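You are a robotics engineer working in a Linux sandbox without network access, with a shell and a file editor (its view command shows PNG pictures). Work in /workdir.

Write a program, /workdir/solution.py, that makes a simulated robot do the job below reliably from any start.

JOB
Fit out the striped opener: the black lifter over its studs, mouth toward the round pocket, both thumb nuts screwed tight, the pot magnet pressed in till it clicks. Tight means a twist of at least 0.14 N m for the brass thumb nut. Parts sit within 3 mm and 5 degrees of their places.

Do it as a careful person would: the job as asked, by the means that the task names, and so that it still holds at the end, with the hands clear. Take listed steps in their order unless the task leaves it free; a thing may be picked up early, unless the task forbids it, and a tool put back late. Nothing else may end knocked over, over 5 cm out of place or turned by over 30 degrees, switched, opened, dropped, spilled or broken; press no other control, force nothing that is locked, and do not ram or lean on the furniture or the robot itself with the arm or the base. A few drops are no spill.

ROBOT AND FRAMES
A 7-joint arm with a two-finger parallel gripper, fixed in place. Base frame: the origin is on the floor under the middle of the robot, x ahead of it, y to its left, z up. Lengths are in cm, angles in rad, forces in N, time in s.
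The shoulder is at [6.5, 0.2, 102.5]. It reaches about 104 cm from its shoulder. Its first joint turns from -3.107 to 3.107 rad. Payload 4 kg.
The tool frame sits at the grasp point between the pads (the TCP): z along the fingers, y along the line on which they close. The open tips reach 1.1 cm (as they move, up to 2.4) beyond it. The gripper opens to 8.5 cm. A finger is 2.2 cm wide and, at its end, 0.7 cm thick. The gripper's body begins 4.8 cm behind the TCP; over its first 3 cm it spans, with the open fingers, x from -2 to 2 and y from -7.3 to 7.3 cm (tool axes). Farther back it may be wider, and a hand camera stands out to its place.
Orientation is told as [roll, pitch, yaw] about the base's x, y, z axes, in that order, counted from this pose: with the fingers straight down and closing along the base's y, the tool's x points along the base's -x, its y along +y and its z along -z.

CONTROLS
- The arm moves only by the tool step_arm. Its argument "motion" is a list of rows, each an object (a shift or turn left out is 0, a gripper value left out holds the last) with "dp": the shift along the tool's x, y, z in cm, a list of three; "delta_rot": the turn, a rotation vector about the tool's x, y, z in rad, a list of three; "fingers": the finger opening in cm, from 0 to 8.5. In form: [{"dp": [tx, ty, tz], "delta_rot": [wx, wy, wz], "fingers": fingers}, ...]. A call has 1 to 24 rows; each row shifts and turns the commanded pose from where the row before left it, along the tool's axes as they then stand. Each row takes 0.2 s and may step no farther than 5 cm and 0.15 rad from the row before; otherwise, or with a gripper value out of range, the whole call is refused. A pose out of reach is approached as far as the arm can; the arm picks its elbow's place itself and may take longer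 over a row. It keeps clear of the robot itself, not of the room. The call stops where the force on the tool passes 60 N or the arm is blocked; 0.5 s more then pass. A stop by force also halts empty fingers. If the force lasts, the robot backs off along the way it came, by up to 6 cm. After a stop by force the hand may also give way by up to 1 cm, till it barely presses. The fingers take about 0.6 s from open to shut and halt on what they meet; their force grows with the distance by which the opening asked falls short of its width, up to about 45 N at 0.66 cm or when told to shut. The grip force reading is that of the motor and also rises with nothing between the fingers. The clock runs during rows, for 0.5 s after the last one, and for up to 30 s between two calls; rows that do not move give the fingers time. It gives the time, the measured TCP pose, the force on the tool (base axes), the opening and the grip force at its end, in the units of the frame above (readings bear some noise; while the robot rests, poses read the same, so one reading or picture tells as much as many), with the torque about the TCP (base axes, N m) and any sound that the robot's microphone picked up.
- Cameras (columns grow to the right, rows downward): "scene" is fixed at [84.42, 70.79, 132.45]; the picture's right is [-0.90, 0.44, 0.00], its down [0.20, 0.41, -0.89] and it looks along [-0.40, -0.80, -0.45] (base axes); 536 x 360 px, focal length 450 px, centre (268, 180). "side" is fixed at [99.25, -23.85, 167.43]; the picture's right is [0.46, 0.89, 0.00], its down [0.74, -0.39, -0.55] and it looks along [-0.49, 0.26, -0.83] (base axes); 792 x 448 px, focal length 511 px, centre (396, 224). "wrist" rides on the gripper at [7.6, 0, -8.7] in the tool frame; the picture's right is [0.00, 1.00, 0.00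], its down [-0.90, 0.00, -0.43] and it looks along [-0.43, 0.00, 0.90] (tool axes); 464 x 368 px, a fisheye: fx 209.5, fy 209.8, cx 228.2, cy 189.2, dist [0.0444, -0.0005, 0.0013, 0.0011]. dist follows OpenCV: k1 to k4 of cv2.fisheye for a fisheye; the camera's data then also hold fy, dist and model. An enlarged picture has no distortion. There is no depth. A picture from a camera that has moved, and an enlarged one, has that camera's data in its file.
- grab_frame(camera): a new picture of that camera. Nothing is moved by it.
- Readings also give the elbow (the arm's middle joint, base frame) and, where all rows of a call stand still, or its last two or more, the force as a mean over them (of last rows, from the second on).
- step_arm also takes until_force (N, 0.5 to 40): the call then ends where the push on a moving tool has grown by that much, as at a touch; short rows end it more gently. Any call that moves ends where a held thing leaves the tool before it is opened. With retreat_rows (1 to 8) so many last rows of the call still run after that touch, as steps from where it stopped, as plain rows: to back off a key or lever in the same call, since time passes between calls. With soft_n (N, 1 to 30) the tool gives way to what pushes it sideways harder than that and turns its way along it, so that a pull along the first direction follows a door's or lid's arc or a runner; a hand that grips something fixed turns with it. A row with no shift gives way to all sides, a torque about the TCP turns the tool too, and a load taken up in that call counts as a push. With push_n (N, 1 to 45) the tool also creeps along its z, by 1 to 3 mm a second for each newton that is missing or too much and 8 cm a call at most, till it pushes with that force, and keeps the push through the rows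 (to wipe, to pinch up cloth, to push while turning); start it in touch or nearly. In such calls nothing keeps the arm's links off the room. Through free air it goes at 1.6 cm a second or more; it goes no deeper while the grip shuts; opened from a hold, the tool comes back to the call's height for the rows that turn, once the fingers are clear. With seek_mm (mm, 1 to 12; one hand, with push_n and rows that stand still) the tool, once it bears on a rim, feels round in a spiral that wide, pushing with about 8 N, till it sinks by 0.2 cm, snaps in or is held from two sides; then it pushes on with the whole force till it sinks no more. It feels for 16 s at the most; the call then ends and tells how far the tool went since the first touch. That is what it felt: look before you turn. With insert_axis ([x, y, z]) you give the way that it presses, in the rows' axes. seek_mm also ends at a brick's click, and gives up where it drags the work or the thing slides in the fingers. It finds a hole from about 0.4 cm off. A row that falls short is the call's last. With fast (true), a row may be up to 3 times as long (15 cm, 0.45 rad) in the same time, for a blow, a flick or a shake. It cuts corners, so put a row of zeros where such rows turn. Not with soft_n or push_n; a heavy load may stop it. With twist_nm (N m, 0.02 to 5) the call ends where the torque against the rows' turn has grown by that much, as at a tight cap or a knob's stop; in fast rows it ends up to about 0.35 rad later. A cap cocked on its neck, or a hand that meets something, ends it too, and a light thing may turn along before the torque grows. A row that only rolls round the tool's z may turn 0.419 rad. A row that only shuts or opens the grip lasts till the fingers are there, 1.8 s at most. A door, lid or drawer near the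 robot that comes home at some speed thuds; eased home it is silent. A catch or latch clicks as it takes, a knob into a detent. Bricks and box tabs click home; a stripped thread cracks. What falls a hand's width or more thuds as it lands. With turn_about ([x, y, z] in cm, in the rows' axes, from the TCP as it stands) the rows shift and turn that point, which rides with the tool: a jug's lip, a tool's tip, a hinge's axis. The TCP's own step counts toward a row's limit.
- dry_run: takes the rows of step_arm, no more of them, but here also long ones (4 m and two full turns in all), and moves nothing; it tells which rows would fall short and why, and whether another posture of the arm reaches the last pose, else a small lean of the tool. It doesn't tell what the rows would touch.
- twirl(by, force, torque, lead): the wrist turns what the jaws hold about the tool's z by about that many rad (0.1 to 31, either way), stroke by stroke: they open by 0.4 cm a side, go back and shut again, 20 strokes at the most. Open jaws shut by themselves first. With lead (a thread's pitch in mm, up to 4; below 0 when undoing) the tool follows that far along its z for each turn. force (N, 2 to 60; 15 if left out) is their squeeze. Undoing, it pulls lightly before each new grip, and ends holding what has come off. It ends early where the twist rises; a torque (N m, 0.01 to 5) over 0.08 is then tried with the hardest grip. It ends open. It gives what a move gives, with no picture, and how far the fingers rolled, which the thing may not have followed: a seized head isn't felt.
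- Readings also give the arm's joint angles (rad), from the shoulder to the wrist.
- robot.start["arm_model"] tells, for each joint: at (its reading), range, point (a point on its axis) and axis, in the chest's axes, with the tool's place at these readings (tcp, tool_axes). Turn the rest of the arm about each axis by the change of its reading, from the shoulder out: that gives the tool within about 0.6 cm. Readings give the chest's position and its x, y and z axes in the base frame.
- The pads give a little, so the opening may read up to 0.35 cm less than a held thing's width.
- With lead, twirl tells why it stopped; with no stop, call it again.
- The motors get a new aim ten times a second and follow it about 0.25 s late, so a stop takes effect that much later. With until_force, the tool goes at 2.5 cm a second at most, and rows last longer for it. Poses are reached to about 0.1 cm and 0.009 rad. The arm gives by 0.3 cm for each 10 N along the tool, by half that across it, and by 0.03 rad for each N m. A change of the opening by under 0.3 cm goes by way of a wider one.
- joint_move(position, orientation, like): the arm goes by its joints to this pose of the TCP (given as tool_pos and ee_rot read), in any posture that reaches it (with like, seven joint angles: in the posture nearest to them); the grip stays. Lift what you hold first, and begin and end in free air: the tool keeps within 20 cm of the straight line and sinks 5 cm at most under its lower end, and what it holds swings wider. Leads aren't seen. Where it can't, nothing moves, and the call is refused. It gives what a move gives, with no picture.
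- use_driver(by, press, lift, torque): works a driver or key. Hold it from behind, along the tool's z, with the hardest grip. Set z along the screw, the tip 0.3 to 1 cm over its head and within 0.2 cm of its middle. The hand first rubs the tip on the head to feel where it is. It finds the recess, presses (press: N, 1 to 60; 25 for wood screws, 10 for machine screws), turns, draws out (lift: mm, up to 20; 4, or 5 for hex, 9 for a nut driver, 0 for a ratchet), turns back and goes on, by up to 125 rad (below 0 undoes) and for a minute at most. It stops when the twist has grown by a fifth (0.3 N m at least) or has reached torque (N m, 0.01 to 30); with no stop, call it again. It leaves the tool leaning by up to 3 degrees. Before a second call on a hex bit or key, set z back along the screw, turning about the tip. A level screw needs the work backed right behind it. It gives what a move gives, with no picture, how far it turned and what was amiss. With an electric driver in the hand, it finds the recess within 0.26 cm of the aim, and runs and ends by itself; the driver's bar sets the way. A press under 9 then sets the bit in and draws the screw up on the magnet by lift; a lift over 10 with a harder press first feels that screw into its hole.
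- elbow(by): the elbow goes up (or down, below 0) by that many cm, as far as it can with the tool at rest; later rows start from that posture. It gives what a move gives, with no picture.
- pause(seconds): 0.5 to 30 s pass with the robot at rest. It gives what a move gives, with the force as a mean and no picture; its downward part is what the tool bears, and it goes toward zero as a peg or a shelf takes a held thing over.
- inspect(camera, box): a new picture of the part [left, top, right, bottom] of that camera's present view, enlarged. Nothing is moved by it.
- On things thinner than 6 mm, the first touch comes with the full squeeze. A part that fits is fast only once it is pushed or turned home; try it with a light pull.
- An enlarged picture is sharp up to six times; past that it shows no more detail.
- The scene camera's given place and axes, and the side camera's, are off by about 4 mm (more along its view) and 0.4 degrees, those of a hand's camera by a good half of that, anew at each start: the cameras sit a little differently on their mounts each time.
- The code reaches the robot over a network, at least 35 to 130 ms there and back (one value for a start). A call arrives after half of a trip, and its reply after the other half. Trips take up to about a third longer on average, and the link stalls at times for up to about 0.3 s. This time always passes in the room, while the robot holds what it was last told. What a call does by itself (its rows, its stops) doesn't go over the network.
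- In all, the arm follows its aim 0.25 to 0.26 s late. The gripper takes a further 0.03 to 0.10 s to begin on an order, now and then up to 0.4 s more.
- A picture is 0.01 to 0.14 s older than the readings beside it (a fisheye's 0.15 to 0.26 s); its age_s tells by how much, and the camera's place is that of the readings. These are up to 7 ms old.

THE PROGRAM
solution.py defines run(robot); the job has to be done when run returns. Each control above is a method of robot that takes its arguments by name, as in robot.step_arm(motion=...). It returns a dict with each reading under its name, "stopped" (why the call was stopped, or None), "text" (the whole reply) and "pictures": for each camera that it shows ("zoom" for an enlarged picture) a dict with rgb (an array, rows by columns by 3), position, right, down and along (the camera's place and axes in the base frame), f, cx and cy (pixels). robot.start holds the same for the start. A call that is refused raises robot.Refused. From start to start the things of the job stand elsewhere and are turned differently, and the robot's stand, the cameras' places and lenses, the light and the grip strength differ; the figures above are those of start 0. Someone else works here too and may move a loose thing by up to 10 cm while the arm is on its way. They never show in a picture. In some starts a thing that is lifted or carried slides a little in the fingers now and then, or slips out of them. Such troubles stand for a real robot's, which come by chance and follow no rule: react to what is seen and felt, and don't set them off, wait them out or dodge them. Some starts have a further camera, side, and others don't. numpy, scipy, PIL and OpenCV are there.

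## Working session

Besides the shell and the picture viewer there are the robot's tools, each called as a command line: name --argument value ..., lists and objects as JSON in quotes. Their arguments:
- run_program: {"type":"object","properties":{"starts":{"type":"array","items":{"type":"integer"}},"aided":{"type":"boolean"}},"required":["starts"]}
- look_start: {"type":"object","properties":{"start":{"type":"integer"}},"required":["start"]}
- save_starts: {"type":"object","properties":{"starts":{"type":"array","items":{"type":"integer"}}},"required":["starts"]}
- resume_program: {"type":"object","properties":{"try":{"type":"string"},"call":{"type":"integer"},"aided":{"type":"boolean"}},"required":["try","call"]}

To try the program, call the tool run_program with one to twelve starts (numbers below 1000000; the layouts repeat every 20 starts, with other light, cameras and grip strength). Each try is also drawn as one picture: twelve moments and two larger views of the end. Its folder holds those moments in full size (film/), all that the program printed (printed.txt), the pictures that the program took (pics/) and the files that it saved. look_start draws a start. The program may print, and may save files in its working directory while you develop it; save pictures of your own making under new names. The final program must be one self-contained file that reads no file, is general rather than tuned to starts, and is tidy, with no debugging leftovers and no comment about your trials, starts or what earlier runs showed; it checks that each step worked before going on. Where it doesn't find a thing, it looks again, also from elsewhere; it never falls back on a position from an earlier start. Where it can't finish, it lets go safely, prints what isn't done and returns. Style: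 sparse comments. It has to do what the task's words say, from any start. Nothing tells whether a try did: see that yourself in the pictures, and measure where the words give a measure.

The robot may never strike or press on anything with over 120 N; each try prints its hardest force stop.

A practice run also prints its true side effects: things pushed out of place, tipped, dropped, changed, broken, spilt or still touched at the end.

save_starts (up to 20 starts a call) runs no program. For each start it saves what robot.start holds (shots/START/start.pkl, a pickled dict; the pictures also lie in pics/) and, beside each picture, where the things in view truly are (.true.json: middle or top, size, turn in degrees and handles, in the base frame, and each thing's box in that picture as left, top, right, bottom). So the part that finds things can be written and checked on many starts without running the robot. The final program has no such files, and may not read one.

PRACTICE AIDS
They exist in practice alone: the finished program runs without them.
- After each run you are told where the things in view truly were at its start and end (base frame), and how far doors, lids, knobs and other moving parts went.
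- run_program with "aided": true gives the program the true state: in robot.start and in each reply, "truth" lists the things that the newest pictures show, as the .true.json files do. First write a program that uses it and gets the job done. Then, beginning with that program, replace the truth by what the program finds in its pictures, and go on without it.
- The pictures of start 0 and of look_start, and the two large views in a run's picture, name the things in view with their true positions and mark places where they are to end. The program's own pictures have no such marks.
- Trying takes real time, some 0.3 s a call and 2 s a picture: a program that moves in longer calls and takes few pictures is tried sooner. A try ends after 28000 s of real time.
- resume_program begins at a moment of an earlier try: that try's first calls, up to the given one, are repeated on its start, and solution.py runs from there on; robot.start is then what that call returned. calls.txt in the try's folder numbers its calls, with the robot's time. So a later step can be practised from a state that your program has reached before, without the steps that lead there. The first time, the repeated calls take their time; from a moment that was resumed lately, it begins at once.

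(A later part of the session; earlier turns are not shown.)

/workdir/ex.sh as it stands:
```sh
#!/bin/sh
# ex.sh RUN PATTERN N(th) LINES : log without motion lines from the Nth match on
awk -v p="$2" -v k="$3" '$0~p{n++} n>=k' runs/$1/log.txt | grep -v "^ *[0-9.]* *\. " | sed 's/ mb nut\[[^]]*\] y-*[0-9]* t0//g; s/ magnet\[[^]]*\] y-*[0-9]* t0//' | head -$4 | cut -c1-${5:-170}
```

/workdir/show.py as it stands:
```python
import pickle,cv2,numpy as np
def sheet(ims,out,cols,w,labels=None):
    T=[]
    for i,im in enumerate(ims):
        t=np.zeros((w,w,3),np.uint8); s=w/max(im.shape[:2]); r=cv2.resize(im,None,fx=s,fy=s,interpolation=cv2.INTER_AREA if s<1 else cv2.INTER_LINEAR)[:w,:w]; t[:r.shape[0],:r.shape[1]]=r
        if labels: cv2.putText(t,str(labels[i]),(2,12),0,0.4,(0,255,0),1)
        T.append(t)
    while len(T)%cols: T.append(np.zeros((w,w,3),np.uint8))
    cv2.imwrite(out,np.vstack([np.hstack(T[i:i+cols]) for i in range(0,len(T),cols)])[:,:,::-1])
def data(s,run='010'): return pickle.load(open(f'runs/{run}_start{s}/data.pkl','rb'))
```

```bash
cd /workdir && cat p3_job.py
```

```text
class Job:
    LEANS = (-PI / 6, PI / 3)
    # Camera offset from the opener, yaw in half turns, pitch.
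    SIDES = (((4, 0, 26), -1, .1), ((0, 0, 22), -1, .45), ((0, 12, 24), -.5, -.2),
             ((0, -3, 24), -.5, .3), ((-6, 0, 22), -1, .2), ((0, -10, 24), -1.5, -.1))
    # Places in the opener's frame from which the whole bench is seen.
    SWEEPS = (((24, 2), (-3, 2), (-30, 2)), ((12, 8), (-15, 8), (-40, 8)), ((28, -2), (9, -2), (-10, -2), (-29, -2)))

    def __init__(self, robot):
        self.robot, self.arm = robot, Arm(robot)
        self.opener = self.wood = self.held = self.in_hand = None
        self.fitted, self.loose, self.failed_grasps = [], [], []

    @property
    def clear_height(self):
        return self.opener.p[2] + 6.2

    def bench(self, loose=True):
        return Bench(self.opener, self.fitted + (self.loose if loose else []))

    def view_from(self, pose, target, radius):
        self.arm.travel(self.arm.within_reach(pose), self.clear_height, step=4., fingers=8.5, still=2)
        return self.arm.look(target, radius)

    # Finding things

    def find_opener(self):
        """Finds the opener, and calibrates the hand camera on it from several sides."""
        arm, spread = self.arm, [1, 1, 2, FIXED, FIXED, .1]
        for x, y in ((52, 7), (52, 22), (52, -15), (42, 5), (62, 5)):
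            arm.unfold(with_camera_at([x, y, 122], -PI, .25))
            arm.move(arm.aim, fingers=8.5, still=2)
            view = arm.look([x, y, 86], 32)
            fits = [fit([view], opener_edges, guess, spread, (.6, .6, .4, .3)) for guess in spot_opener(view)]
            fits = [(pose, match) for pose, match in fits if match.mean() > .15]
            if fits:
                self.opener = max(fits, key=lambda result: result[1].sum())[0]
                top = self.opener.p
                views = [self.view_from(with_camera_at(top + offset, yaw * PI, pitch), top, 15)
                         for offset, yaw, pitch in self.SIDES]
                self.opener, match = fit(views, opener_edges, self.opener, spread, (.6, .5, .4, .3, .2, .1, .1),
                                         calibrate=True)
                if match.mean() > .5:
                    self.wood = warmth(views, self.opener.out(POCKET))
                    return
                arm.shift(UP * 8)
            self.opener, arm.mount[:] = None, 0
        raise Setback('the opener was not found')

    def may_be(self, part, pose, views):
        """Rules out what has the wrong colour, and what is fitted already."""
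        if any(kind is part and gap(pose, other) < 1.5 for kind, other in self.fitted):
            return False
        if part is NUT:
            return warmth(views, pose.p) > self.wood + .2
        return part is LIFTER or warmth(views, pose.p) < max(self.wood - .08, .25 * (self.arm.gamma - 1))

    def overlook(self, part, x, y, height, reach):
        """Looks down from a place in the opener's frame, notes the loose things there and returns hits for the part."""
        eye = self.opener.out([x, y, BENCH + height])
        view = self.view_from(with_camera_at(eye, azimuth(eye) / 2 - PI, .07), eye - UP * height, .65 * height)
        area, bench = (x - reach, x + reach, y - reach, y + reach), self.bench(False)
        self.loose = [(kind, pose) for kind, pose in self.loose
                      if abs(self.opener.into(pose.p)[:2] - [x, y]).max() > reach - 3]
        wanted = []
        for kind, count, clearly in ((LIFTER, 1, .5), (NUT, 2, .7), (MAGNET, 1, .75)):
            if sum(other is kind for other, _ in self.fitted) < count:
                hits = [(score - bench.doubt(kind, pose) - .1 * (pose.tilt > .1)
                         - .3 * min(bench.misfit(kind, pose), .6), pose)
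                        for score, pose in spot(view, bench, kind, area, kind is part)[:300]]
                hits = [hit for hit in distinct(hits, kind.radius) if self.may_be(kind, hit[1], [view])]
                self.loose += [(kind, pose) for score, pose in hits[:count] if score > clearly]
                wanted = hits if kind is part else wanted
        return wanted

    def measure(self, part, guess):
        """The part's pose from close pictures, or None if it isn't there. Begins above it."""
        bench, size = self.bench(False), part.radius + 2.5
        views = [self.arm.look(guess.p, size)]
        x, y, _ = self.opener.into(guess.p)
        hits = [pose for _, pose in spot(views[0], bench, part, (x - 1.6, x + 1.6, y - 1.6, y + 1.6), True)]
        if not hits:
            return None
        middle = hits[0].p
        flat, tipped = guesses(bench, part, hits)
        for side in (0., 1.3, -1.3):
            above = hand([*middle[:2], self.clear_height], azimuth(middle) - PI + side)
            views.append(self.view_from(above @ Pose([3, 0, 0]), middle, size))
            if side == 0:
                pose, score = best_fit(views, bench, part, flat)
                if score > .7 and pose.tilt < .1:
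                    break
        else:
            pose, score = best_fit(views, bench, part, flat + tipped)
        if score - bench.doubt(part, pose) < .42 or not self.may_be(part, pose, views):
            return None
        if pose.tilt < (.08 if part.round else .03):
            level = Pose.level(pose.p, pose.yaw)
            pose = fit(views, part.edges, level, [.2, .2, .2, FIXED, FIXED, .05], (.12, .08))[0]
        return pose

    def search_around(self, part, point, rejected, tries):
        for _ in range(tries):
            x, y, _ = self.opener.into(point)
            hits = [pose for score, pose in self.overlook(part, x, y, 26, 12)
                    if score > .33 and all(gap(pose, other) > 1.5 for other in rejected)]
            if not hits:
                return None
            if gap(hits[0], Pose(point)) > 3:
                self.overlook(part, *self.opener.into(hits[0].p)[:2], 26, 12)
            pose = self.measure(part, hits[0])
            if pose is not None:
                self.loose = [(p, other) for p, other in self.loose if gap(pose, other) > (2 if part.round else 3)]
                return pose
            rejected.append(hits[0])

    def locate(self, part, near):
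        """Looks where the part was last, then over the whole bench, then again from other places."""
        for places in self.SWEEPS:
            rejected = []
            pose = None if near is None else self.search_around(part, near, rejected, 3)
            if pose is not None:
                return pose
            hits = distinct([hit for x, y in places for hit in self.overlook(part, x, y, 32, 19)], part.radius)
            for _, guess in [hit for hit in hits if all(gap(hit[1], other) > 1.5 for other in rejected)][:4]:
                pose = self.search_around(part, guess.p, rejected, 2)
                if pose is not None:
                    return pose
        raise Setback('it was not found')

    # Gripping and carrying

    def holds(self, part, pose, pitch):
        """(closing line, width, middle, normal, level): the finger tips have to stay above level along normal."""
        x, y, z = pose.R.T
        if part.round:
            foot = pose.p[2] - part.rest_height(pose.R)
            floor = max(foot + (.22 if abs(pitch) > .4 else .5), self.opener.p[2] + BENCH + .22)
            ring = np.c_[disc(0, 0, 1, 36), np.zeros(36)]
            lines = [(unit(way - z * (way @ z)), part.width) for way in ring if abs(way @ z) < .25]
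            lines += [(s * z, np.ptp(part.corners[:, 2])) for s in (1, -1) if abs(z[2]) < .25]
            return [(way, width, pose.p, UP, floor) for way, width in lines]
        if z[2] > -.5:
            return [(s * y, part.width, pose.p, z, z @ pose.p - .3) for s in (1, -1)]
        lip = pose.out([1.75 + 1.1 * np.cos(pitch), 0, -.3])
        return [(s * y, LIP_WIDTH, lip, x, x @ pose.p + 1.75) for s in (1, -1)]

    def grasps(self, part, pose, pitches):
        """(cost, tool pose, width, opening) for the grips at these pitches."""
        bench = self.bench()
        for pitch in pitches:
            sideways, raised = (0, .3, -.3, .55, -.55), (0, .25, .5)
            if part.round and pitch > .4:
                sideways = (-.9,)
            elif part.round and pitch < -.4:
                sideways, raised = ((.1,), (0,)) if pose.tilt > 2.7 else ((-.25,), raised)
            for y, width, middle, normal, level in self.holds(part, pose, pitch):
                x = unit(np.cross(UP, y))
                R = np.array([x, y, np.cross(x, y)]).T @ turn([0, pitch, 0])
                n = normal @ R
                for aside, higher, play in itertools.product(sideways, raised, (1.3, .6)) if n[2] < -.3 else ():
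                    tips = normal @ middle - aside * n[0] - 1.1 * abs(n[0]) - width / 2 * abs(n[1])
                    tool = Pose(middle + R @ [-aside, 0, (level + higher - tips) / n[2] - finger_reach(width)], R)
                    points = np.vstack([hand_points(width + play), hand_points(width)[:72]])
                    cost = bench.crowding(tool.out(points)) + sum(self.arm.strain(tool.moved(UP * z)) for z in (0, 3))
                    cost += 2 * abs(aside - sideways[0]) + 6 * higher + .8 * (play < 1)
                    cost += 3 * (n[2] > -.7 and not part.round)
                    cost += sum(2 for other in self.failed_grasps if np.linalg.norm(other.R - R) < .4)
                    yield cost, tool, width, width + play

    def pick(self, part, pose, tool, width, opening):
        arm, y = self.arm, tool.R[:, 1]
        self.failed_grasps.append(tool)
        rise = unit(UP - y * y[2])
        above = tool.moved(rise * (min(2 * part.rest_height(pose.R), 3) + .6))
        arm.travel(above, self.clear_height, fingers=opening, still=2)
        view = arm.look(pose.p, part.radius + 2)
        seen, match = fit([view], part.edges, pose, [.3, .3, .03, .01, .01, .03], (.3, .15, .08))
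        if match.mean() < (.45 if pose.tilt < .3 else .33):
            raise Setback('it has moved', pose.p)
        tool, above = (seen @ pose.inverse() @ at for at in (tool, above))
        arm.settle(above, .08)
        if not arm.move(tool.moved(.15 * rise), step=.6, until_force=5) and arm.tool.p[2] > tool.p[2] + .45:
            raise Setback('something is in the way of the fingers', pose.p)
        arm.settle(tool, .08)
        arm.grip(0)
        if not width - .45 < arm.width < width + .3:
            arm.grip(opening)
            raise Setback('the grip missed', pose.p)
        self.failed_grasps.pop()
        centred = seen.moved(-arm.tool.R[:, 1] * arm.tool.into(seen.p)[1])
        view = arm.look(seen.p, part.radius + 2)
        gripped, _ = fit([view], part.edges, centred, [.3, .3, .01, .003, .003, .03], (.3, .15, .08))
        self.held, self.in_hand = part, arm.tool.inverse() @ gripped

    def check_hold(self):
        if self.arm.width < .9 or 'left the tool' in self.arm.reply['text']:
            self.held = None
            raise Setback('it slipped out', self.arm.tool.p)

    def carry(self, tool):
        """Takes the held part to the tool pose, just clear of what lies on the way and not along the bench's edge."""
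        arm, bench, least = self.arm, self.bench(), self.opener.p[2] + BENCH + 1.8
        load = np.vstack([self.in_hand.out(self.held.body), hand_points(round(arm.width, 1))])
        start, end = self.opener.into([arm.aim.p, tool.p])
        inward = arm.aim.moved(self.opener.R[:, 1] * max(min(end[1] + .3 * abs(end[0] - start[0]), 0) - start[1], 0))
        stops = [arm.aim, inward, tool] if gap(arm.aim, inward) > 2.5 else [arm.aim, tool]
        way, needed = [arm.aim] + [pose for a, b in zip(stops, stops[1:]) for pose in between(a, b, 1.5)], []
        for pose in way:
            points = pose.out(load)
            needed.append(pose.p[2] + .7 + (np.maximum(bench.height(points, 1.2), least) - points[:, 2]).max())
        needed = [arm.aim.p[2]] + needed + [tool.p[2]]
        way = [Pose([*pose.p[:2], min(max(needed[:i + 4]), max(needed[max(i - 1, 0):]))], pose.R)
               for i, pose in enumerate(way)]
        arm.move(*way, tool, step=2., still=2)
        arm.aim = Pose(arm.tool.p, arm.aim.R)
        self.check_hold()
        if np.linalg.norm(arm.tool.p - tool.p) > 1.5:
            raise Setback('the hand does not get to its place', arm.tool.p)

    def look_at_held(self):
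        """Measures where the part now is between the fingers."""
        part, tool = self.held, self.arm.tool
        known = tool @ self.in_hand
        views = [self.arm.look(known.p, part.radius + 2)]
        pose, match = fit(views, part.edges, known, [.2, .2, .01, .003, .003, .02], (.15, .08), tool.R)
        starts = [tool @ Pose(self.in_hand.p + [x, 0, z], turn([0, pitch, 0]) @ self.in_hand.R)
                  for x, z, pitch in itertools.product((0, -.5, .5), (0, .5), (0, -.3, .3))]
        slid, other = max((fit(views, part.edges, start, [.5, .1, .5, .02, .3, .02], (.4, .25, .15, .08), tool.R)
                           for start in starts), key=lambda result: evidence(result[1]))
        if other.mean() > match.mean() + .08:
            pose, match = slid, other
        self.in_hand = tool.inverse() @ pose
        return match.mean()

    def set_down(self, R):
        """Lays the held part on a free spot of the bench, with the hand at the rotation R but for its yaw."""
        arm, part, bench, options = self.arm, self.held, self.bench(), []
        open_hand, here = hand_points(arm.width + 1.3), self.opener.into(arm.tool.out(self.in_hand.p))[:2]
        spots = [here] + [(x, y) for x in (-33, -29, -25, -22, 22, 25) for y in (-7, -3, 1, 5, 8)]
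        for (x, y), yaw in itertools.product(spots, np.arange(24) * PI / 12):
            tool = Pose([0, 0, 0], turn(UP * yaw) @ R)
            lowest = min((tool @ self.in_hand).out(part.corners)[:, 2].min(), tool.out(open_hand)[:, 2].min() - .15)
            place = self.opener.out([x, y, BENCH])
            tool = tool.moved(place - tool.out(self.in_hand.p) * [1, 1, 0] - lowest * UP)
            pose = tool @ self.in_hand
            cost = bench.crowding(tool.out(open_hand)) + arm.strain(tool) + .02 * np.hypot(*(here - [x, y]))
            cost += sum(weight for margin, weight in ((.5, 20), (2.5, 3), (4, 1))
                        if bench.height(pose.out(part.body), margin).max() > place[2] + .2)
            cost += 3 * abs(pose.R[:, 2] @ unit(place * [1, 1, 0])) + 5 * (not (-8 < y < 10 and -36 < x < 27))
            cost += .2 * max(np.hypot(*place[:2]) - 62, 0)
            options.append((cost, tool))
        tool = min(options, key=lambda option: option[0])[1]
        self.carry(tool.moved(UP * .6))
        arm.move(tool.moved(-.3 * UP), step=.15, until_force=2.5)
        near, self.held = arm.tool.out(self.in_hand.p), None
        arm.grip(arm.width + 1.3)
        arm.shift(UP * 4, step=1.)
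        return near

    def turn_over(self, part, pose):
        """Brings a tipped part a quarter turn nearer to upright, or to a spot where that can be done."""
        options = []
        for cost, tool, width, opening in self.grasps(part, pose, (0, *self.LEANS)):
            pitch, axis = np.arcsin(tool.R[2, 0]), tool.R.T @ pose.R[:, 2]
            for end in (0, *self.LEANS):
                R = hand([0, 0, 0], 0, end).R
                tilt = np.arccos(np.clip(R[2] @ axis, -1, 1))
                if end * pitch < -.1 or abs(end) + abs(pitch) < .3:
                    options.append((cost + 7 * tilt + 4 * abs(np.sin(2 * tilt)), R, tool, width, opening))
        if not options:
            raise Setback('there is no grip on it as it lies')
        _, R, *grasp = min(options, key=lambda option: option[0])
        self.pick(part, pose, *grasp)
        return self.set_down(R)

    def take_upright(self, part, pose, seat):
        """Grips the part so that it can be seated; tells whether there is such a grip."""
        options = []
        pitches = (0, .25, -.25, .6, .9, -.5) if pose.tilt > .3 else (0, .25, -.25)
        for cost, tool, width, opening in self.grasps(part, pose, pitches):
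            askew = np.arccos(np.clip(-tool.R[:, 2] @ pose.R[:, 2], -1, 1))
            if askew < .4 and width == part.width:
                cost += 6 * askew + (0 if part.round else self.arm.strain(seat @ pose.inverse() @ tool))
                options.append((cost, tool, width, opening))
        if options:
            self.pick(part, pose, *min(options, key=lambda option: option[0])[1:])
        return bool(options)

    # Fitting

    def holding_at(self, pose):
        """Tool pose that puts the held part at pose; a round part may be turned any way about its axis."""
        tool = pose @ self.in_hand.inverse()
        if self.held.round:
            tool = Pose.level(pose.p, azimuth(pose.p) - PI - heading(tool)) @ Pose(tool.p - pose.p, tool.R)
        return tool

    def insert(self, seat, depth):
        """Lowers the held part by depth onto its studs or into its pocket, to the pose seat in the opener's frame."""
        arm, part = self.arm, self.held
        for attempt in range(5):
            tool = self.holding_at(self.opener @ seat)
            back = -unit(tool.R[:, 0] * [1, 1, 0]) * (.8 if part is NUT else 2)
            self.carry(Pose([*(tool.p + back)[:2], self.clear_height], tool.R))
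            site = arm.look(self.opener.out(seat.p), part.radius + 3)
            self.opener = fit([site], site_edges, self.opener, [.1, .1, FIXED, FIXED, FIXED, .002], (.2, .12, .08))[0]
            if self.look_at_held() < .35 or self.in_hand.R[2, 2] > -.9:
                raise Setback('it is askew in the fingers')
            tool = self.holding_at(self.opener @ seat)
            self.carry(tool.moved(UP * (depth + .9)))
            self.look_at_held()
            tool = self.holding_at(self.opener @ seat)
            arm.settle(tool.moved(UP * (depth + .3)))
            self.check_hold()
            arm.shift(-UP * (depth + .55), step=.15, until_force=6)
            self.check_hold()
            if arm.tool.p[2] > tool.p[2] + depth / 2 and attempt:
                arm.take(self.robot.step_arm(motion=[{}] * 4, push_n=9, seek_mm=3), True)
                self.check_hold()
            if arm.tool.p[2] < tool.p[2] + min(depth / 2, .3):
                self.held = None
                arm.aim = arm.tool
                arm.grip(arm.width + 1.2)
                return
            arm.shift(UP * (depth + .5), step=.4)
        raise Setback('it does not go in')

    def bring(self, part, seat, depth, near):
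        """Takes the part from wherever it lies to the seat."""
        for _ in range(6):
            pose = self.locate(part, near)
            off = (self.opener @ seat).inverse() @ pose
            aligned = off.tilt < .2 and (part.round or abs(off.yaw) < .1)
            if aligned and np.hypot(*off.p[:2]) < .3 and off.p[2] < depth / 2:
                return
            if self.take_upright(part, pose, self.opener @ seat):
                return self.insert(seat, depth)
            near = self.turn_over(part, pose)
            self.straighten()
        raise Setback('it would not stand upright', near)

    def inspect_seated(self, part, seat):
        """The part's pose relative to the seat, from two sides."""
        goal = self.opener @ seat
        views = [self.view_from(hand(goal.p * [1, 1, 0] + UP * (self.clear_height + 1), azimuth(goal.p) - PI + side),
                                goal.p, part.radius + 3) for side in (.8, -.8)]
        self.opener = fit(views, opener_edges, self.opener, [.1, .1, FIXED, FIXED, FIXED, .003], (.2, .12, .08))[0]
        goal = self.opener @ seat
        pose, match = max((fit(views, part.edges, goal.moved(UP * z), [.5] * 3 + [.3] * 3, (.5, .3, .2, .12, .12, .08))
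                           for z in (0, .4, .8)), key=lambda result: evidence(result[1]))
        if match.mean() < .35:
            raise Setback('it is not on its place', goal.p)
        return goal.inverse() @ pose

    def fit_lifter(self, near):
        seat = Pose(STUDS.mean(0) + 1.1 * UP)
        self.bring(LIFTER, seat, STUD_HEIGHT, near)
        off = self.inspect_seated(LIFTER, seat)
        if abs(off.p).max() > .3 or np.linalg.norm(rotation_vector(off.R)) > .07:
            raise Setback('it does not lie flat over the studs', self.opener.out(seat.p))
        self.fitted.append((LIFTER, self.opener @ seat))

    def fit_nut(self, near, stud):
        arm, seat, travel = self.arm, Pose(stud + UP * (PLATE + .85)), .62
        self.bring(NUT, seat.moved(UP * travel), .45, near)
        for _ in range(3):
            off = self.inspect_seated(NUT, seat)
            if np.hypot(*off.p[:2]) > .3 or off.tilt > .25 or off.p[2] > travel + .3:
                raise Setback('it is not on its stud', self.opener.out(seat.p))
            lowest = self.opener.out(seat.p + UP * (finger_reach(NUT.width) - .35))
            self.run_down(lowest, np.clip(off.p[2], 0, travel))
            tight = self.tighten(lowest)
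            arm.shift(UP * 3, step=1.)
            if tight and -.25 < self.inspect_seated(NUT, seat).p[2] < .17:
                self.fitted.append((NUT, self.opener @ seat))
                return
        raise Setback('it does not come tight', self.opener.out(seat.p))

    def run_down(self, lowest, height):
        """Twirls the nut down from this height till it meets the lifter; lowest is the TCP's place then."""
        arm, yaw = self.arm, azimuth(lowest) - PI
        arm.travel(hand(lowest + UP * (height + 2.2), yaw), self.clear_height, fingers=3.3)
        arm.settle(hand(lowest + UP * (height + 2.2), yaw), .08)
        if not arm.move(hand(lowest + UP * height, yaw), step=.6, until_force=6):
            raise Setback('something is in the way of the fingers', lowest)
        for turns in range(0, 10, 2):
            arm.settle(hand(lowest + UP * max(height - PITCH * turns, .1), yaw), .06)
            arm.take(self.robot.twirl(by=4 * PI, force=15, torque=.08, lead=10 * PITCH), True)
            seated = arm.cut_short
            arm.unwind()
            if seated:
                break

    def tighten(self, lowest):
        """Tells whether the nut twice resisted a twist above TIGHT. Less is asked where the fingers slide round it."""
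        arm, resisted = self.arm, 0
        for stroke, margin in enumerate((.1, .1, .1, .07, .07, .07, .07, .04, .04, .04, .04, .025, .025, .025)):
            arm.settle(hand(lowest, azimuth(lowest) - PI + .4 + .17 * (stroke % 3)), .06)
            slack = arm.twist()
            arm.grip(0)
            if abs(arm.width - NUT.width) < .3:
                missing = max(TIGHT + margin - (arm.twist() - slack), .05)
                arm.take(self.robot.step_arm(motion=[{'delta_rot': [0, 0, .04]}] * 24, twist_nm=missing), True)
                resisted += 'torque grew' in arm.reply['text']
            arm.grip(3.3)
            if resisted == 2:
                return True
        return False

    def fit_magnet(self, near):
        arm, seat = self.arm, Pose(POCKET + UP * (.6 - POCKET_DEPTH))
        self.bring(MAGNET, seat.moved(UP * .35), .45, near)
        arm.shift(UP * 2, step=1.)
        for force in (15, 30):
            home = self.opener.out(seat.p + UP * (.6 + finger_reach(0)))
            press = hand(home, azimuth(home) - PI)
            arm.travel(press.moved(UP * 2), self.clear_height)
            arm.grip(0)
            arm.settle(press.moved(UP * 1.2), .08)
            arm.move(press.moved(-UP * 1.2), step=.15, until_force=force)
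            clicked = 'snap' in arm.reply['text'] or 'click' in arm.reply['text']
            arm.shift(UP * 3, step=1.)
            off = self.inspect_seated(MAGNET, seat)
            if np.hypot(*off.p[:2]) > .4:
                break
            if off.p[2] < .15 and (clicked or force > 15):
                self.fitted.append((MAGNET, self.opener @ seat))
                return
        raise Setback('it does not click home', self.opener.out(seat.p))

    def straighten(self):
        """Takes the hand up, and the arm back into its usual posture."""
        arm = self.arm
        place = [*arm.tool.p[:2], max(arm.tool.p[2], self.clear_height + 6)]
        arm.move(Pose(place, arm.aim.R), step=1.5)
        if abs(arm.reply['joint angles'][6]) > 2.5:
            arm.unwind()
        usual = arm.within_reach(hand(place, azimuth(place) - PI))
        arm.move(usual, fingers=8.5)
        with contextlib.suppress(self.robot.Refused):
            arm.unfold(usual)

    def withdraw(self, near=None):
        """Puts down what is held and takes the open hand clear. Returns where the part was last."""
        if self.held is not None:
            axis = self.in_hand.R[:, 2]
            try:
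                near = self.set_down(hand([0, 0, 0], 0, np.clip(np.arctan2(axis[0], -axis[2]), *self.LEANS)).R)
            except (Setback, self.robot.Refused):
                near, self.held = self.arm.tool.p, None
        if self.opener is not None:
            if .3 < self.arm.width < 7 and self.arm.reply['finger_force'] > 3:
                self.arm.grip(self.arm.width + 1.2)
            self.straighten()
        return near


def run(robot):
    job = Job(robot)
    steps = [('find the opener', lambda near: job.find_opener()),
             ('put the lifter over the studs', job.fit_lifter),
             ('screw the first thumb nut tight', lambda near: job.fit_nut(near, STUDS[0])),
             ('screw the second thumb nut tight', lambda near: job.fit_nut(near, STUDS[1])),
             ('press the magnet in', job.fit_magnet)]
    near, setbacks = None, 0
    while steps and setbacks < 15:
        name, step = steps[0]
        try:
            step(near)
            steps, near, setbacks, job.failed_grasps = steps[1:], None, 0, []
        except (Setback, robot.Refused) as setback:
            print(f'Could not yet {name}: {setback}.')
            near = job.withdraw(getattr(setback, 'near', None))
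            setbacks += 1 if near is not None else 5
    job.withdraw()
    print('Not done: ' + '; '.join(name for name, _ in steps) + '.' if steps else 'The opener is fitted out.')
```

```bash
cd /workdir && cat runs/027_start1017/printed.txt | head -30; ./ex.sh 027_start1017 "> fit_magnet" 1 110 200; cat ld.py; cat dev.py
```

```text
Could not yet put the lifter over the studs: it has moved.
Could not yet screw the first thumb nut tight: it slipped out.
Could not yet press the magnet in: it slipped out.
Could not yet press the magnet in: the grip missed.
Could not yet press the magnet in: the grip missed.
Could not yet press the magnet in: it has moved.
Could not yet press the magnet in: the grip missed.
Could not yet press the magnet in: it has moved.
Could not yet press the magnet in: the grip missed.
Could not yet press the magnet in: the grip missed.
Could not yet press the magnet in: the grip missed.
Could not yet press the magnet in: the grip missed.
Could not yet press the magnet in: it has moved.
Could not yet press the magnet in: the grip missed.
Could not yet press the magnet in: the grip missed.
Could not yet press the magnet in: the grip missed.
Could not yet press the magnet in: it has moved.
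Not done: press the magnet in.
 703.5 > fit_magnet  None
 703.5   > locate  pot magnet None
 705.9       pic V62 lifter[59.4, 4.0, 87.2] y-90 t0
 705.9     < overlook [[0.450, <[58.67, 1.67, 87.33] y69.7 t90.0>], [0.426, <[72.93, -22.95, 84.23] y69.7 t90.0>], [0.397, <[45.54, -13.81, 84.23] y69.7 t90.0>], [0.361, <[62.37, 3.06, 87.33] y69.7 t9
 709.4       pic V63 lifter[59.4, 4.0, 87.2] y-90 t0
 709.4     < overlook [[0.914, <[49.18, 7.28, 83.6] y-90.1 t0.0>], [0.583, <[50.48, 7.68, 86.7] y-90.1 t0.0>], [0.557, <[59.47, 2.67, 87.33] y69.7 t90.0>], [0.387, <[45.58, 5.79, 84.23] y69.7 t90.0>] 
 713.5       pic V64 lifter[59.4, 4.0, 87.2] y-90 t0
 713.5     < overlook [[0.365, <[45.71, 24.79, 84.23] y69.7 t90.0>], [0.330, <[45.92, 31.29, 84.23] y69.7 t90.0>], [0.297, <[45.62, 29.29, 84.23] y69.7 t90.0>], [0.285, <[46.31, 26.79, 84.23] y69.7 t9
 717.6       pic V65 lifter[59.4, 4.0, 87.2] y-90 t0
 717.6     < overlook [[0.937, <[49.08, 7.28, 83.6] y-90.1 t0.0>], [0.591, <[56.28, 5.07, 87.33] y69.7 t90.0>], [0.536, <[58.87, 2.57, 87.33] y69.7 t90.0>], [0.255, <[58.48, 4.67, 87.33] y69.7 t90.0>]
 717.6     > measure  pot magnet <[49.08, 7.28, 83.6] y-90.1 t0.0>
 717.6       pic V66 lifter[59.4, 4.0, 87.2] y-90 t0
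 720.4       pic V67 lifter[59.4, 4.0, 87.2] y-90 t0
 720.4       < best_fit [<[49.16, 7.39, 83.63] y-179.2 t2.3>, 0.801]
 720.4       < fit [V66, V67] magnet_edges [<[49.17, 7.38, 83.63] y-179.4 t0.0>, m0.79/180]
 720.4     < measure <[49.17, 7.38, 83.63] y-179.4 t0.0>
 720.4   < locate <[49.17, 7.38, 83.63] y-179.4 t0.0>
 720.4   > pick  pot magnet <[49.17, 7.38, 83.63] y-179.4 t0.0> <[48.87, 7.38, 85.9] y-0.0 t180.0> 2.450 3.750
 725.2     pic V68 lifter[59.4, 4.0, 87.2] y-90 t0
 725.2     < fit [V68] magnet_edges [<[49.17, 7.43, 83.64] y-179.3 t0.1>, m0.78/92]
 729.4     pic V69 lifter[59.4, 4.0, 87.2] y-90 t0
 729.4     < fit [V69] magnet_edges [<[49.19, 7.5, 83.64] y-179.4 t0.1>, m0.69/85]
 729.4   < pick None
 729.4   > insert  <[10.5, 0.0, 0.15] y0.0 t0.0> 0.450
 735.3 > fit_magnet  [53.22, 7.4, 92.2]
 735.3   > locate  pot magnet [53.22, 7.4, 92.2]
 736.6       pic V70 lifter[59.4, 4.0, 87.2] y-90 t0 magnet[12.6, -12.6, 5.8] y19 t90
 736.6     < overlook [[0.556, <[59.07, 2.89, 87.33] y69.7 t90.0>], [0.502, <[56.48, 5.09, 87.33] y69.7 t90.0>], [0.312, <[62.78, 4.98, 87.33] y69.7 t90.0>], [0.311, <[45.58, 7.01, 84.23] y69.7 t90.0>
 739.0       pic V71 lifter[59.4, 4.0, 87.2] y-90 t0 magnet[12.6, -12.6, 5.8] y19 t90
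 739.0     < overlook [[0.458, <[56.48, 4.79, 87.33] y69.7 t90.0>], [0.438, <[58.87, 2.49, 86.7] y-90.1 t0.0>], [0.365, <[61.88, 4.79, 87.33] y69.7 t90.0>], [0.201, <[60.27, 2.59, 87.33] y69.7 t90.0>]
 739.0     > measure  pot magnet <[59.07, 2.89, 87.33] y69.7 t90.0>
 739.0       pic V72 lifter[59.4, 4.0, 87.2] y-90 t0 magnet[12.6, -12.6, 5.8] y19 t90
 742.2       pic V73 lifter[59.4, 4.0, 87.2] y-90 t0 magnet[12.6, -12.6, 5.8] y19 t90
 742.2       < best_fit [<[59.6, 2.31, 87.17] y-178.3 t167.5>, 0.311]
 745.9       pic V74 lifter[59.4, 4.0, 87.2] y-90 t0 magnet[12.6, -12.6, 5.8] y19 t90
 751.4       pic V75 lifter[59.4, 4.0, 87.2] y-90 t0 magnet[12.6, -12.6, 5.8] y19 t90
 751.4       < best_fit [<[59.58, 2.38, 88.07] y-56.6 t102.0>, 0.375]
 751.4     < measure None
 759.3       pic V76 lifter[59.4, 4.0, 87.2] y-90 t0 magnet[12.6, -12.6, 5.8] y19 t90
 759.3     < overlook [[0.542, <[59.07, 2.89, 87.33] y69.7 t90.0>], [0.494, <[56.48, 5.09, 87.33] y69.7 t90.0>], [0.363, <[61.98, 4.99, 87.33] y69.7 t90.0>], [0.286, <[45.48, 4.91, 84.23] y69.7 t90.0>
 761.5       pic V77 lifter[59.4, 4.0, 87.2] y-90 t0 magnet[12.6, -12.6, 5.8] y19 t90
 761.5     < overlook [[0.441, <[59.77, 2.49, 86.7] y-90.1 t0.0>], [0.428, <[56.28, 4.89, 87.33] y69.7 t90.0>], [0.427, <[61.68, 4.89, 87.33] y69.7 t90.0>], [0.384, <[45.87, 1.81, 84.23] y69.7 t90.0>]
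 761.5     > measure  pot magnet <[56.48, 5.09, 87.33] y69.7 t90.0>
 761.5       pic V78 lifter[59.4, 4.0, 87.2] y-90 t0 magnet[12.6, -12.6, 5.8] y19 t90
 764.7       pic V79 lifter[59.4, 4.0, 87.2] y-90 t0 magnet[12.6, -12.6, 5.8] y19 t90
 764.7       < best_fit [<[56.47, 5.04, 89.16] y-169.4 t166.7>, 0.432]
 768.2       pic V80 lifter[59.4, 4.0, 87.2] y-90 t0 magnet[12.6, -12.6, 5.8] y19 t90
 773.6       pic V81 lifter[59.4, 4.0, 87.2] y-90 t0 magnet[12.6, -12.6, 5.8] y19 t90
 773.6       < best_fit [<[54.69, 4.94, 87.67] y118.9 t172.6>, 0.491]
 773.6     < measure None
 780.6       pic V82 lifter[59.4, 4.0, 87.2] y-90 t0 magnet[12.6, -12.6, 5.8] y19 t90
 780.6     < overlook [[0.544, <[59.07, 2.89, 87.33] y69.7 t90.0>], [0.488, <[56.58, 5.09, 87.33] y69.7 t90.0>], [0.372, <[61.98, 4.99, 87.33] y69.7 t90.0>], [0.278, <[57.67, 2.79, 87.33] y69.7 t90.0>
 783.2       pic V83 lifter[59.4, 4.0, 87.2] y-90 t0 magnet[12.6, -12.6, 5.8] y19 t90
 783.2     < overlook [[0.479, <[59.47, 2.49, 87.33] y69.7 t90.0>], [0.435, <[56.88, 4.89, 87.33] y69.7 t90.0>], [0.378, <[62.78, 4.88, 87.33] y69.7 t90.0>], [0.142, <[58.18, 4.49, 87.33] y69.7 t90.0>
 783.2     > measure  pot magnet <[61.98, 4.99, 87.33] y69.7 t90.0>
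 783.2       pic V84 lifter[59.4, 4.0, 87.2] y-90 t0 magnet[12.6, -12.6, 5.8] y19 t90
 786.5       pic V85 lifter[59.4, 4.0, 87.2] y-90 t0 magnet[12.6, -12.6, 5.8] y19 t90
 786.5       < best_fit [<[62.13, 4.77, 87.72] y-5.4 t174.5>, -0.134]
 790.2       pic V86 lifter[59.4, 4.0, 87.2] y-90 t0 magnet[12.6, -12.6, 5.8] y19 t90
 795.7       pic V87 lifter[59.4, 4.0, 87.2] y-90 t0 magnet[12.6, -12.6, 5.8] y19 t90
 795.7       < best_fit [<[62.66, 5.03, 88.21] y-95.3 t89.8>, 0.328]
 795.7     < measure None
 802.6       pic V88 lifter[59.4, 4.0, 87.2] y-90 t0 magnet[12.6, -12.6, 5.8] y19 t90
 802.6     < overlook [[0.496, <[45.94, -14.41, 84.23] y69.7 t90.0>], [0.447, <[45.45, -13.11, 84.23] y69.7 t90.0>], [0.441, <[59.07, 2.37, 87.31] y-90.1 t139.9>], [0.421, <[62.37, 3.16, 87.33] y69.7 
 806.2       pic V89 lifter[59.4, 4.0, 87.2] y-90 t0 magnet[12.6, -12.6, 5.8] y19 t90
 806.2     < overlook [[0.563, <[59.67, 2.77, 87.33] y69.7 t90.0>], [0.380, <[45.48, 5.39, 84.23] y69.7 t90.0>], [0.372, <[80.0, 21.83, 84.23] y69.7 t90.0>], [0.333, <[62.48, 5.26, 87.33] y69.7 t90.0>
 810.5       pic V90 lifter[59.4, 4.0, 87.2] y-90 t0 magnet[12.6, -12.6, 5.8] y19 t90
 810.5     < overlook [[0.380, <[45.81, 24.99, 84.23] y69.7 t90.0>], [0.358, <[46.02, 31.49, 84.23] y69.7 t90.0>], [0.315, <[45.82, 29.59, 84.23] y69.7 t90.0>], [0.267, <[46.41, 27.69, 84.23] y69.7 t9
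 815.6       pic V91 lifter[59.4, 4.0, 87.2] y-90 t0 magnet[12.6, -12.6, 5.8] y19 t90
 815.6     < overlook []
 817.2       pic V92 lifter[59.4, 4.0, 87.2] y-90 t0 magnet[12.6, -12.6, 5.8] y19 t90
 817.2     < overlook []
 819.9       pic V93 lifter[59.4, 4.0, 87.2] y-90 t0 magnet[12.6, -12.6, 5.8] y19 t90
 819.9     < overlook [[0.444, <[60.07, 2.47, 86.7] y-90.1 t0.0>], [0.397, <[62.78, 4.76, 87.33] y69.7 t90.0>], [0.385, <[57.28, 4.77, 87.33] y69.7 t90.0>], [0.259, <[73.17, 0.74, 84.23] y69.7 t90.0>]
 823.3       pic V94 lifter[59.4, 4.0, 87.2] y-90 t0 magnet[12.6, -12.6, 5.8] y19 t90
 823.3     < overlook [[0.420, <[73.23, -23.46, 84.23] y69.7 t90.0>], [0.305, <[74.03, -21.46, 83.6] y-90.1 t0.0>], [0.272, <[73.33, -19.86, 84.23] y69.7 t90.0>], [0.223, <[73.83, -25.26, 84.23] y69.7
 823.3     > measure  pot magnet <[73.23, -23.46, 84.23] y69.7 t90.0>
 823.3       pic V95 lifter[59.4, 4.0, 87.2] y-90 t0 magnet[12.6, -12.6, 5.8] y19 t90
 825.5       pic V96 lifter[59.4, 4.0, 87.2] y-90 t0 magnet[12.6, -12.6, 5.8] y19 t90
 825.5       < best_fit [<[73.3, -23.74, 82.81] y170.7 t11.4>, 0.281]
 828.9       pic V97 lifter[59.4, 4.0, 87.2] y-90 t0 magnet[12.6, -12.6, 5.8] y19 t90
 834.3       pic V98 lifter[59.4, 4.0, 87.2] y-90 t0 magnet[12.6, -12.6, 5.8] y19 t90
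 834.3       < best_fit [<[73.63, -21.87, 83.13] y61.6 t92.3>, 0.474]
 834.3     < measure <[73.63, -21.87, 83.13] y61.6 t92.3>
 834.3   < locate <[73.63, -21.87, 83.13] y61.6 t92.3>
 834.3   > turn_over  pot magnet <[73.63, -21.87, 83.13] y61.6 t92.3>
 834.3     > pick  pot magnet <[73.63, -21.87, 83.13] y61.6 t92.3> <[71.56, -21.97, 85.37] y1.9 t120.0> 2.450 3.750
 845.5       pic V99 lifter[59.4, 4.0, 87.2] y-90 t0 magnet[12.6, -12.6, 5.8] y19 t90
 845.5       < fit [V99] magnet_edges [<[73.58, -21.71, 83.13] y61.7 t92.3>, m0.34/86]
 858.7 > fit_magnet  [73.63, -21.87, 83.13]
 858.7   > locate  pot magnet [73.63, -21.87, 83.13]
 860.0       pic V100 lifter[59.4, 4.0, 87.2] y-90 t0 magnet[12.6, -12.6, 5.8] y19 t90
 860.0     < overlook [[0.396, <[74.03, -23.37, 84.23] y69.7 t90.0>], [0.347, <[74.03, -21.17, 84.23] y69.7 t90.0>], [0.290, <[73.44, -18.87, 83.6] y-90.1 t0.0>], [0.222, <[73.83, -25.17, 84.23] y69.7
 860.0     > measure  pot magnet <[74.03, -23.37, 84.23] y69.7 t90.0>
 860.0       pic V101 lifter[59.4, 4.0, 87.2] y-90 t0 magnet[12.6, -12.6, 5.8] y19 t90
 862.1       pic V102 lifter[59.4, 4.0, 87.2] y-90 t0 magnet[12.6, -12.6, 5.8] y19 t90
 862.1       < best_fit [<[73.98, -23.65, 83.65] y1.3 t14.6>, 0.283]
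 865.6       pic V103 lifter[59.4, 4.0, 87.2] y-90 t0 magnet[12.6, -12.6, 5.8] y19 t90
 871.8       pic V104 lifter[59.4, 4.0, 87.2] y-90 t0 magnet[12.6, -12.6, 5.8] y19 t90
 871.8       < best_fit [<[73.62, -23.59, 83.36] y89.8 t90.0>, 0.464]
 871.8     < measure <[73.62, -23.59, 83.36] y89.8 t90.0>
 871.8   < locate <[73.62, -23.59, 83.36] y89.8 t90.0>
 871.8   > turn_over  pot magnet <[73.62, -23.59, 83.36] y89.8 t90.0>
 871.8     > pick  pot magnet <[73.62, -23.59, 83.36] y89.8 t90.0> <[71.95, -23.59, 85.36] y-0.1 t120.0> 2.450 3.750
 884.1       pic V105 lifter[59.4, 4.0, 87.2] y-90 t0 magnet[12.6, -12.6, 5.8] y19 t90
 884.1       < fit [V105] magnet_edges [<[73.55, -23.63, 83.36] y89.8 t90.0>, m0.41/87]
 897.4 > fit_magnet  [73.62, -23.59, 83.36]
 897.4   > locate  pot magnet [73.62, -23.59, 83.36]
 898.7       pic V106 lifter[59.4, 4.0, 87.2] y-90 t0 magnet[12.6, -12.6, 5.8] y19 t90
 898.7     < overlook [[0.444, <[74.02, -23.59, 84.23] y69.7 t90.0>], [0.371, <[74.02, -21.99, 84.23] y69.7 t90.0>], [0.253, <[73.53, -18.99, 83.6] y-90.1 t0.0>], [0.242, <[72.92, -20.99, 84.23] y69.7
import pickle,cv2,numpy as np
import main as M
from show import sheet
def load(run):
    P=pickle.load(open(f'runs/{run}/pics.pkl','rb'))
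    return P
def V(p):
    d=dict(p); d['rgb']=cv2.imdecode(p['jpg'],1)[:,:,::-1]
    return M.View(d,M.Pose(p['tool_pos'],p['tool_rot']),p['width'],p['mount'].copy(),p.get('gamma',1.))
def opener(p): return M.Pose(*p['opener'])
def overlay(v,model,pose,size=300,r=None):
    e=model(pose.into(v.camera.p)); uv=v.project(pose.out(e[:,:3])); c=v.project(pose.p)
    r=r or int(abs(uv-c).max()*1.3); s=size/(2*r)
    A=np.float32([[s,0,size/2-s*c[0]],[0,s,size/2-s*c[1]]])
    im=cv2.warpAffine(np.ascontiguousarray(v.data['rgb']),A,(size,size),flags=cv2.INTER_CUBIC)
    for u in (uv-c)*s+size/2: cv2.circle(im,(int(round(u[0])),int(round(u[1]))),1,(0,255,255),-1)
    return im
def ff(p): return '<%s y%.0f t%.0f>'%(np.round(p.p,2).tolist(),np.degrees(p.yaw),np.degrees(p.tilt))

# ---------------- development harness ----------------
import pickle, time, traceback
np.set_printoptions(precision=3,suppress=True,linewidth=220)
NUT.name,MAGNET.name,LIFTER.name='thumb nut','pot magnet','lifter'
_L=open('log.txt','w'); _PICS=[]; _S={'t':0,'depth':0,'job':None,'truth':None}
def _f(v):
    if isinstance(v,Pose): return '<%s y%.1f t%.1f>'%(np.round(v.p,2).tolist(),np.degrees(v.yaw),np.degrees(v.tilt))
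    if isinstance(v,Part): return v.name
    if isinstance(v,(float,np.floating)): return '%.3f'%v
    if isinstance(v,np.ndarray): return np.round(v,2).tolist().__repr__() if v.size<10 else 'm%.2f/%d'%(v.mean(),v.size)
    if isinstance(v,(list,tuple)): return '['+', '.join(_f(x) for x in v[:4])+(' ..%d'%len(v) if len(v)>4 else '')+']'
    if isinstance(v,View): return 'V%d'%getattr(v,'n',-1)
    if isinstance(v,(Job,Arm,Bench)): return ''
    return getattr(v,'__name__',None) or repr(v)
def log(*a):
    _L.write('%6.1f %s%s\n'%(_S['t'],'  '*_S['depth'],' '.join(x if isinstance(x,str) else _f(x) for x in a))); _L.flush()
def _wrap(owner,name,quiet=False,after=None):
    f=getattr(owner,name) if not isinstance(owner,dict) else owner[name]
    def g(*a,**k):
        if not quiet: log('>',name,*a)
        _S['depth']+=1; q=_S.get('quiet'); _S['quiet']=q or name in('best_fit','look_at_held')
        try: r=f(*a,**k)
        finally: _S['depth']-=1; _S['quiet']=q
        if not(name=='fit' and q) and (r is not None or not quiet): log('<',name,*( [a[0],a[1]] if name=='fit' else []),r,*(after(*a) if after else []))
        return r
    if isinstance(owner,dict): owner[name]=g
    else: setattr(owner,name,g)
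for _n in ('find_opener','measure','locate','pick','set_down','turn_over','insert','inspect_seated','run_down','tighten','fit_lifter','fit_nut','fit_magnet'): _wrap(Job,_n)
_wrap(Job,'overlook',True); _wrap(Job,'look_at_held',True,lambda j:[j.in_hand.p,'pitch',float(np.degrees(np.arctan2(j.in_hand.R[0,2],-j.in_hand.R[2,2])))])
_wrap(globals(),'fit',True); _wrap(globals(),'best_fit',True)
_take=Arm.take
def _tk(self,r,resync=False):
    _take(self,r,resync); _S['t']=r['t']
    extra=[l for l in r['text'].split('\n') if l.split(':')[0] not in ('t','tool_pos','ee_rot','ft_force','torque','width','finger_force','joint angles','elbow','chest position','chest axes',"joints allow a turn about the tool's z of",'mean force')]
    log('.',r['tool_pos'].__repr__(),r['ee_rot'].__repr__(),'F',repr(r['ft_force']),'T',repr(r['torque']),'w',r['width'],'j',np.array(r['joint angles'])[[2,3,5,6]],' | '.join(extra)[:260])
    return r
Arm.take=_tk
_look=Arm.look
def _lk(self,*a):
    v=_look(self,*a); v.n=len(_PICS); d=dict(v.data); d['jpg']=cv2.imencode('.jpg',np.asarray(d.pop('rgb'))[:,:,::-1],[1,96])[1]
    j=_S['job']; d.update(tool_pos=v.tool.p,tool_rot=v.tool.R,width=v.opening,mount=self.mount.copy(),gamma=self.gamma,t=_S['t'],opener=None if j.opener is None else (j.opener.p,j.opener.R),truth=_S['truth']); _PICS.append(d)
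    log('pic',v,*([(t['name'][-6:]+repr(t['centre'])+' y%d t%d'%(t['yaw'],t['tilt'])) for t in _S['truth'] if t['name'] in('black lifter','brass thumb nut','pot magnet')] if _S['truth'] else []))
    return v
Arm.look=_lk
_init=Job.__init__
def _in(self,robot): _S['job']=self; _init(self,robot)
Job.__init__=_in
class _R:
    def __init__(s,r): s._r=r
    def __getattr__(s,n):
        f=getattr(s._r,n)
        if n not in('inspect','grab_frame'): return f
        def g(**k):
            r=f(**k); _S['truth']=r.get('truth'); return r
        return g
_run=run
def run(robot):
    try: _run(_R(robot))
    except Exception: log(traceback.format_exc()); print(traceback.format_exc()[-600:])
    pickle.dump(_PICS,open('pics.pkl','wb'))
```

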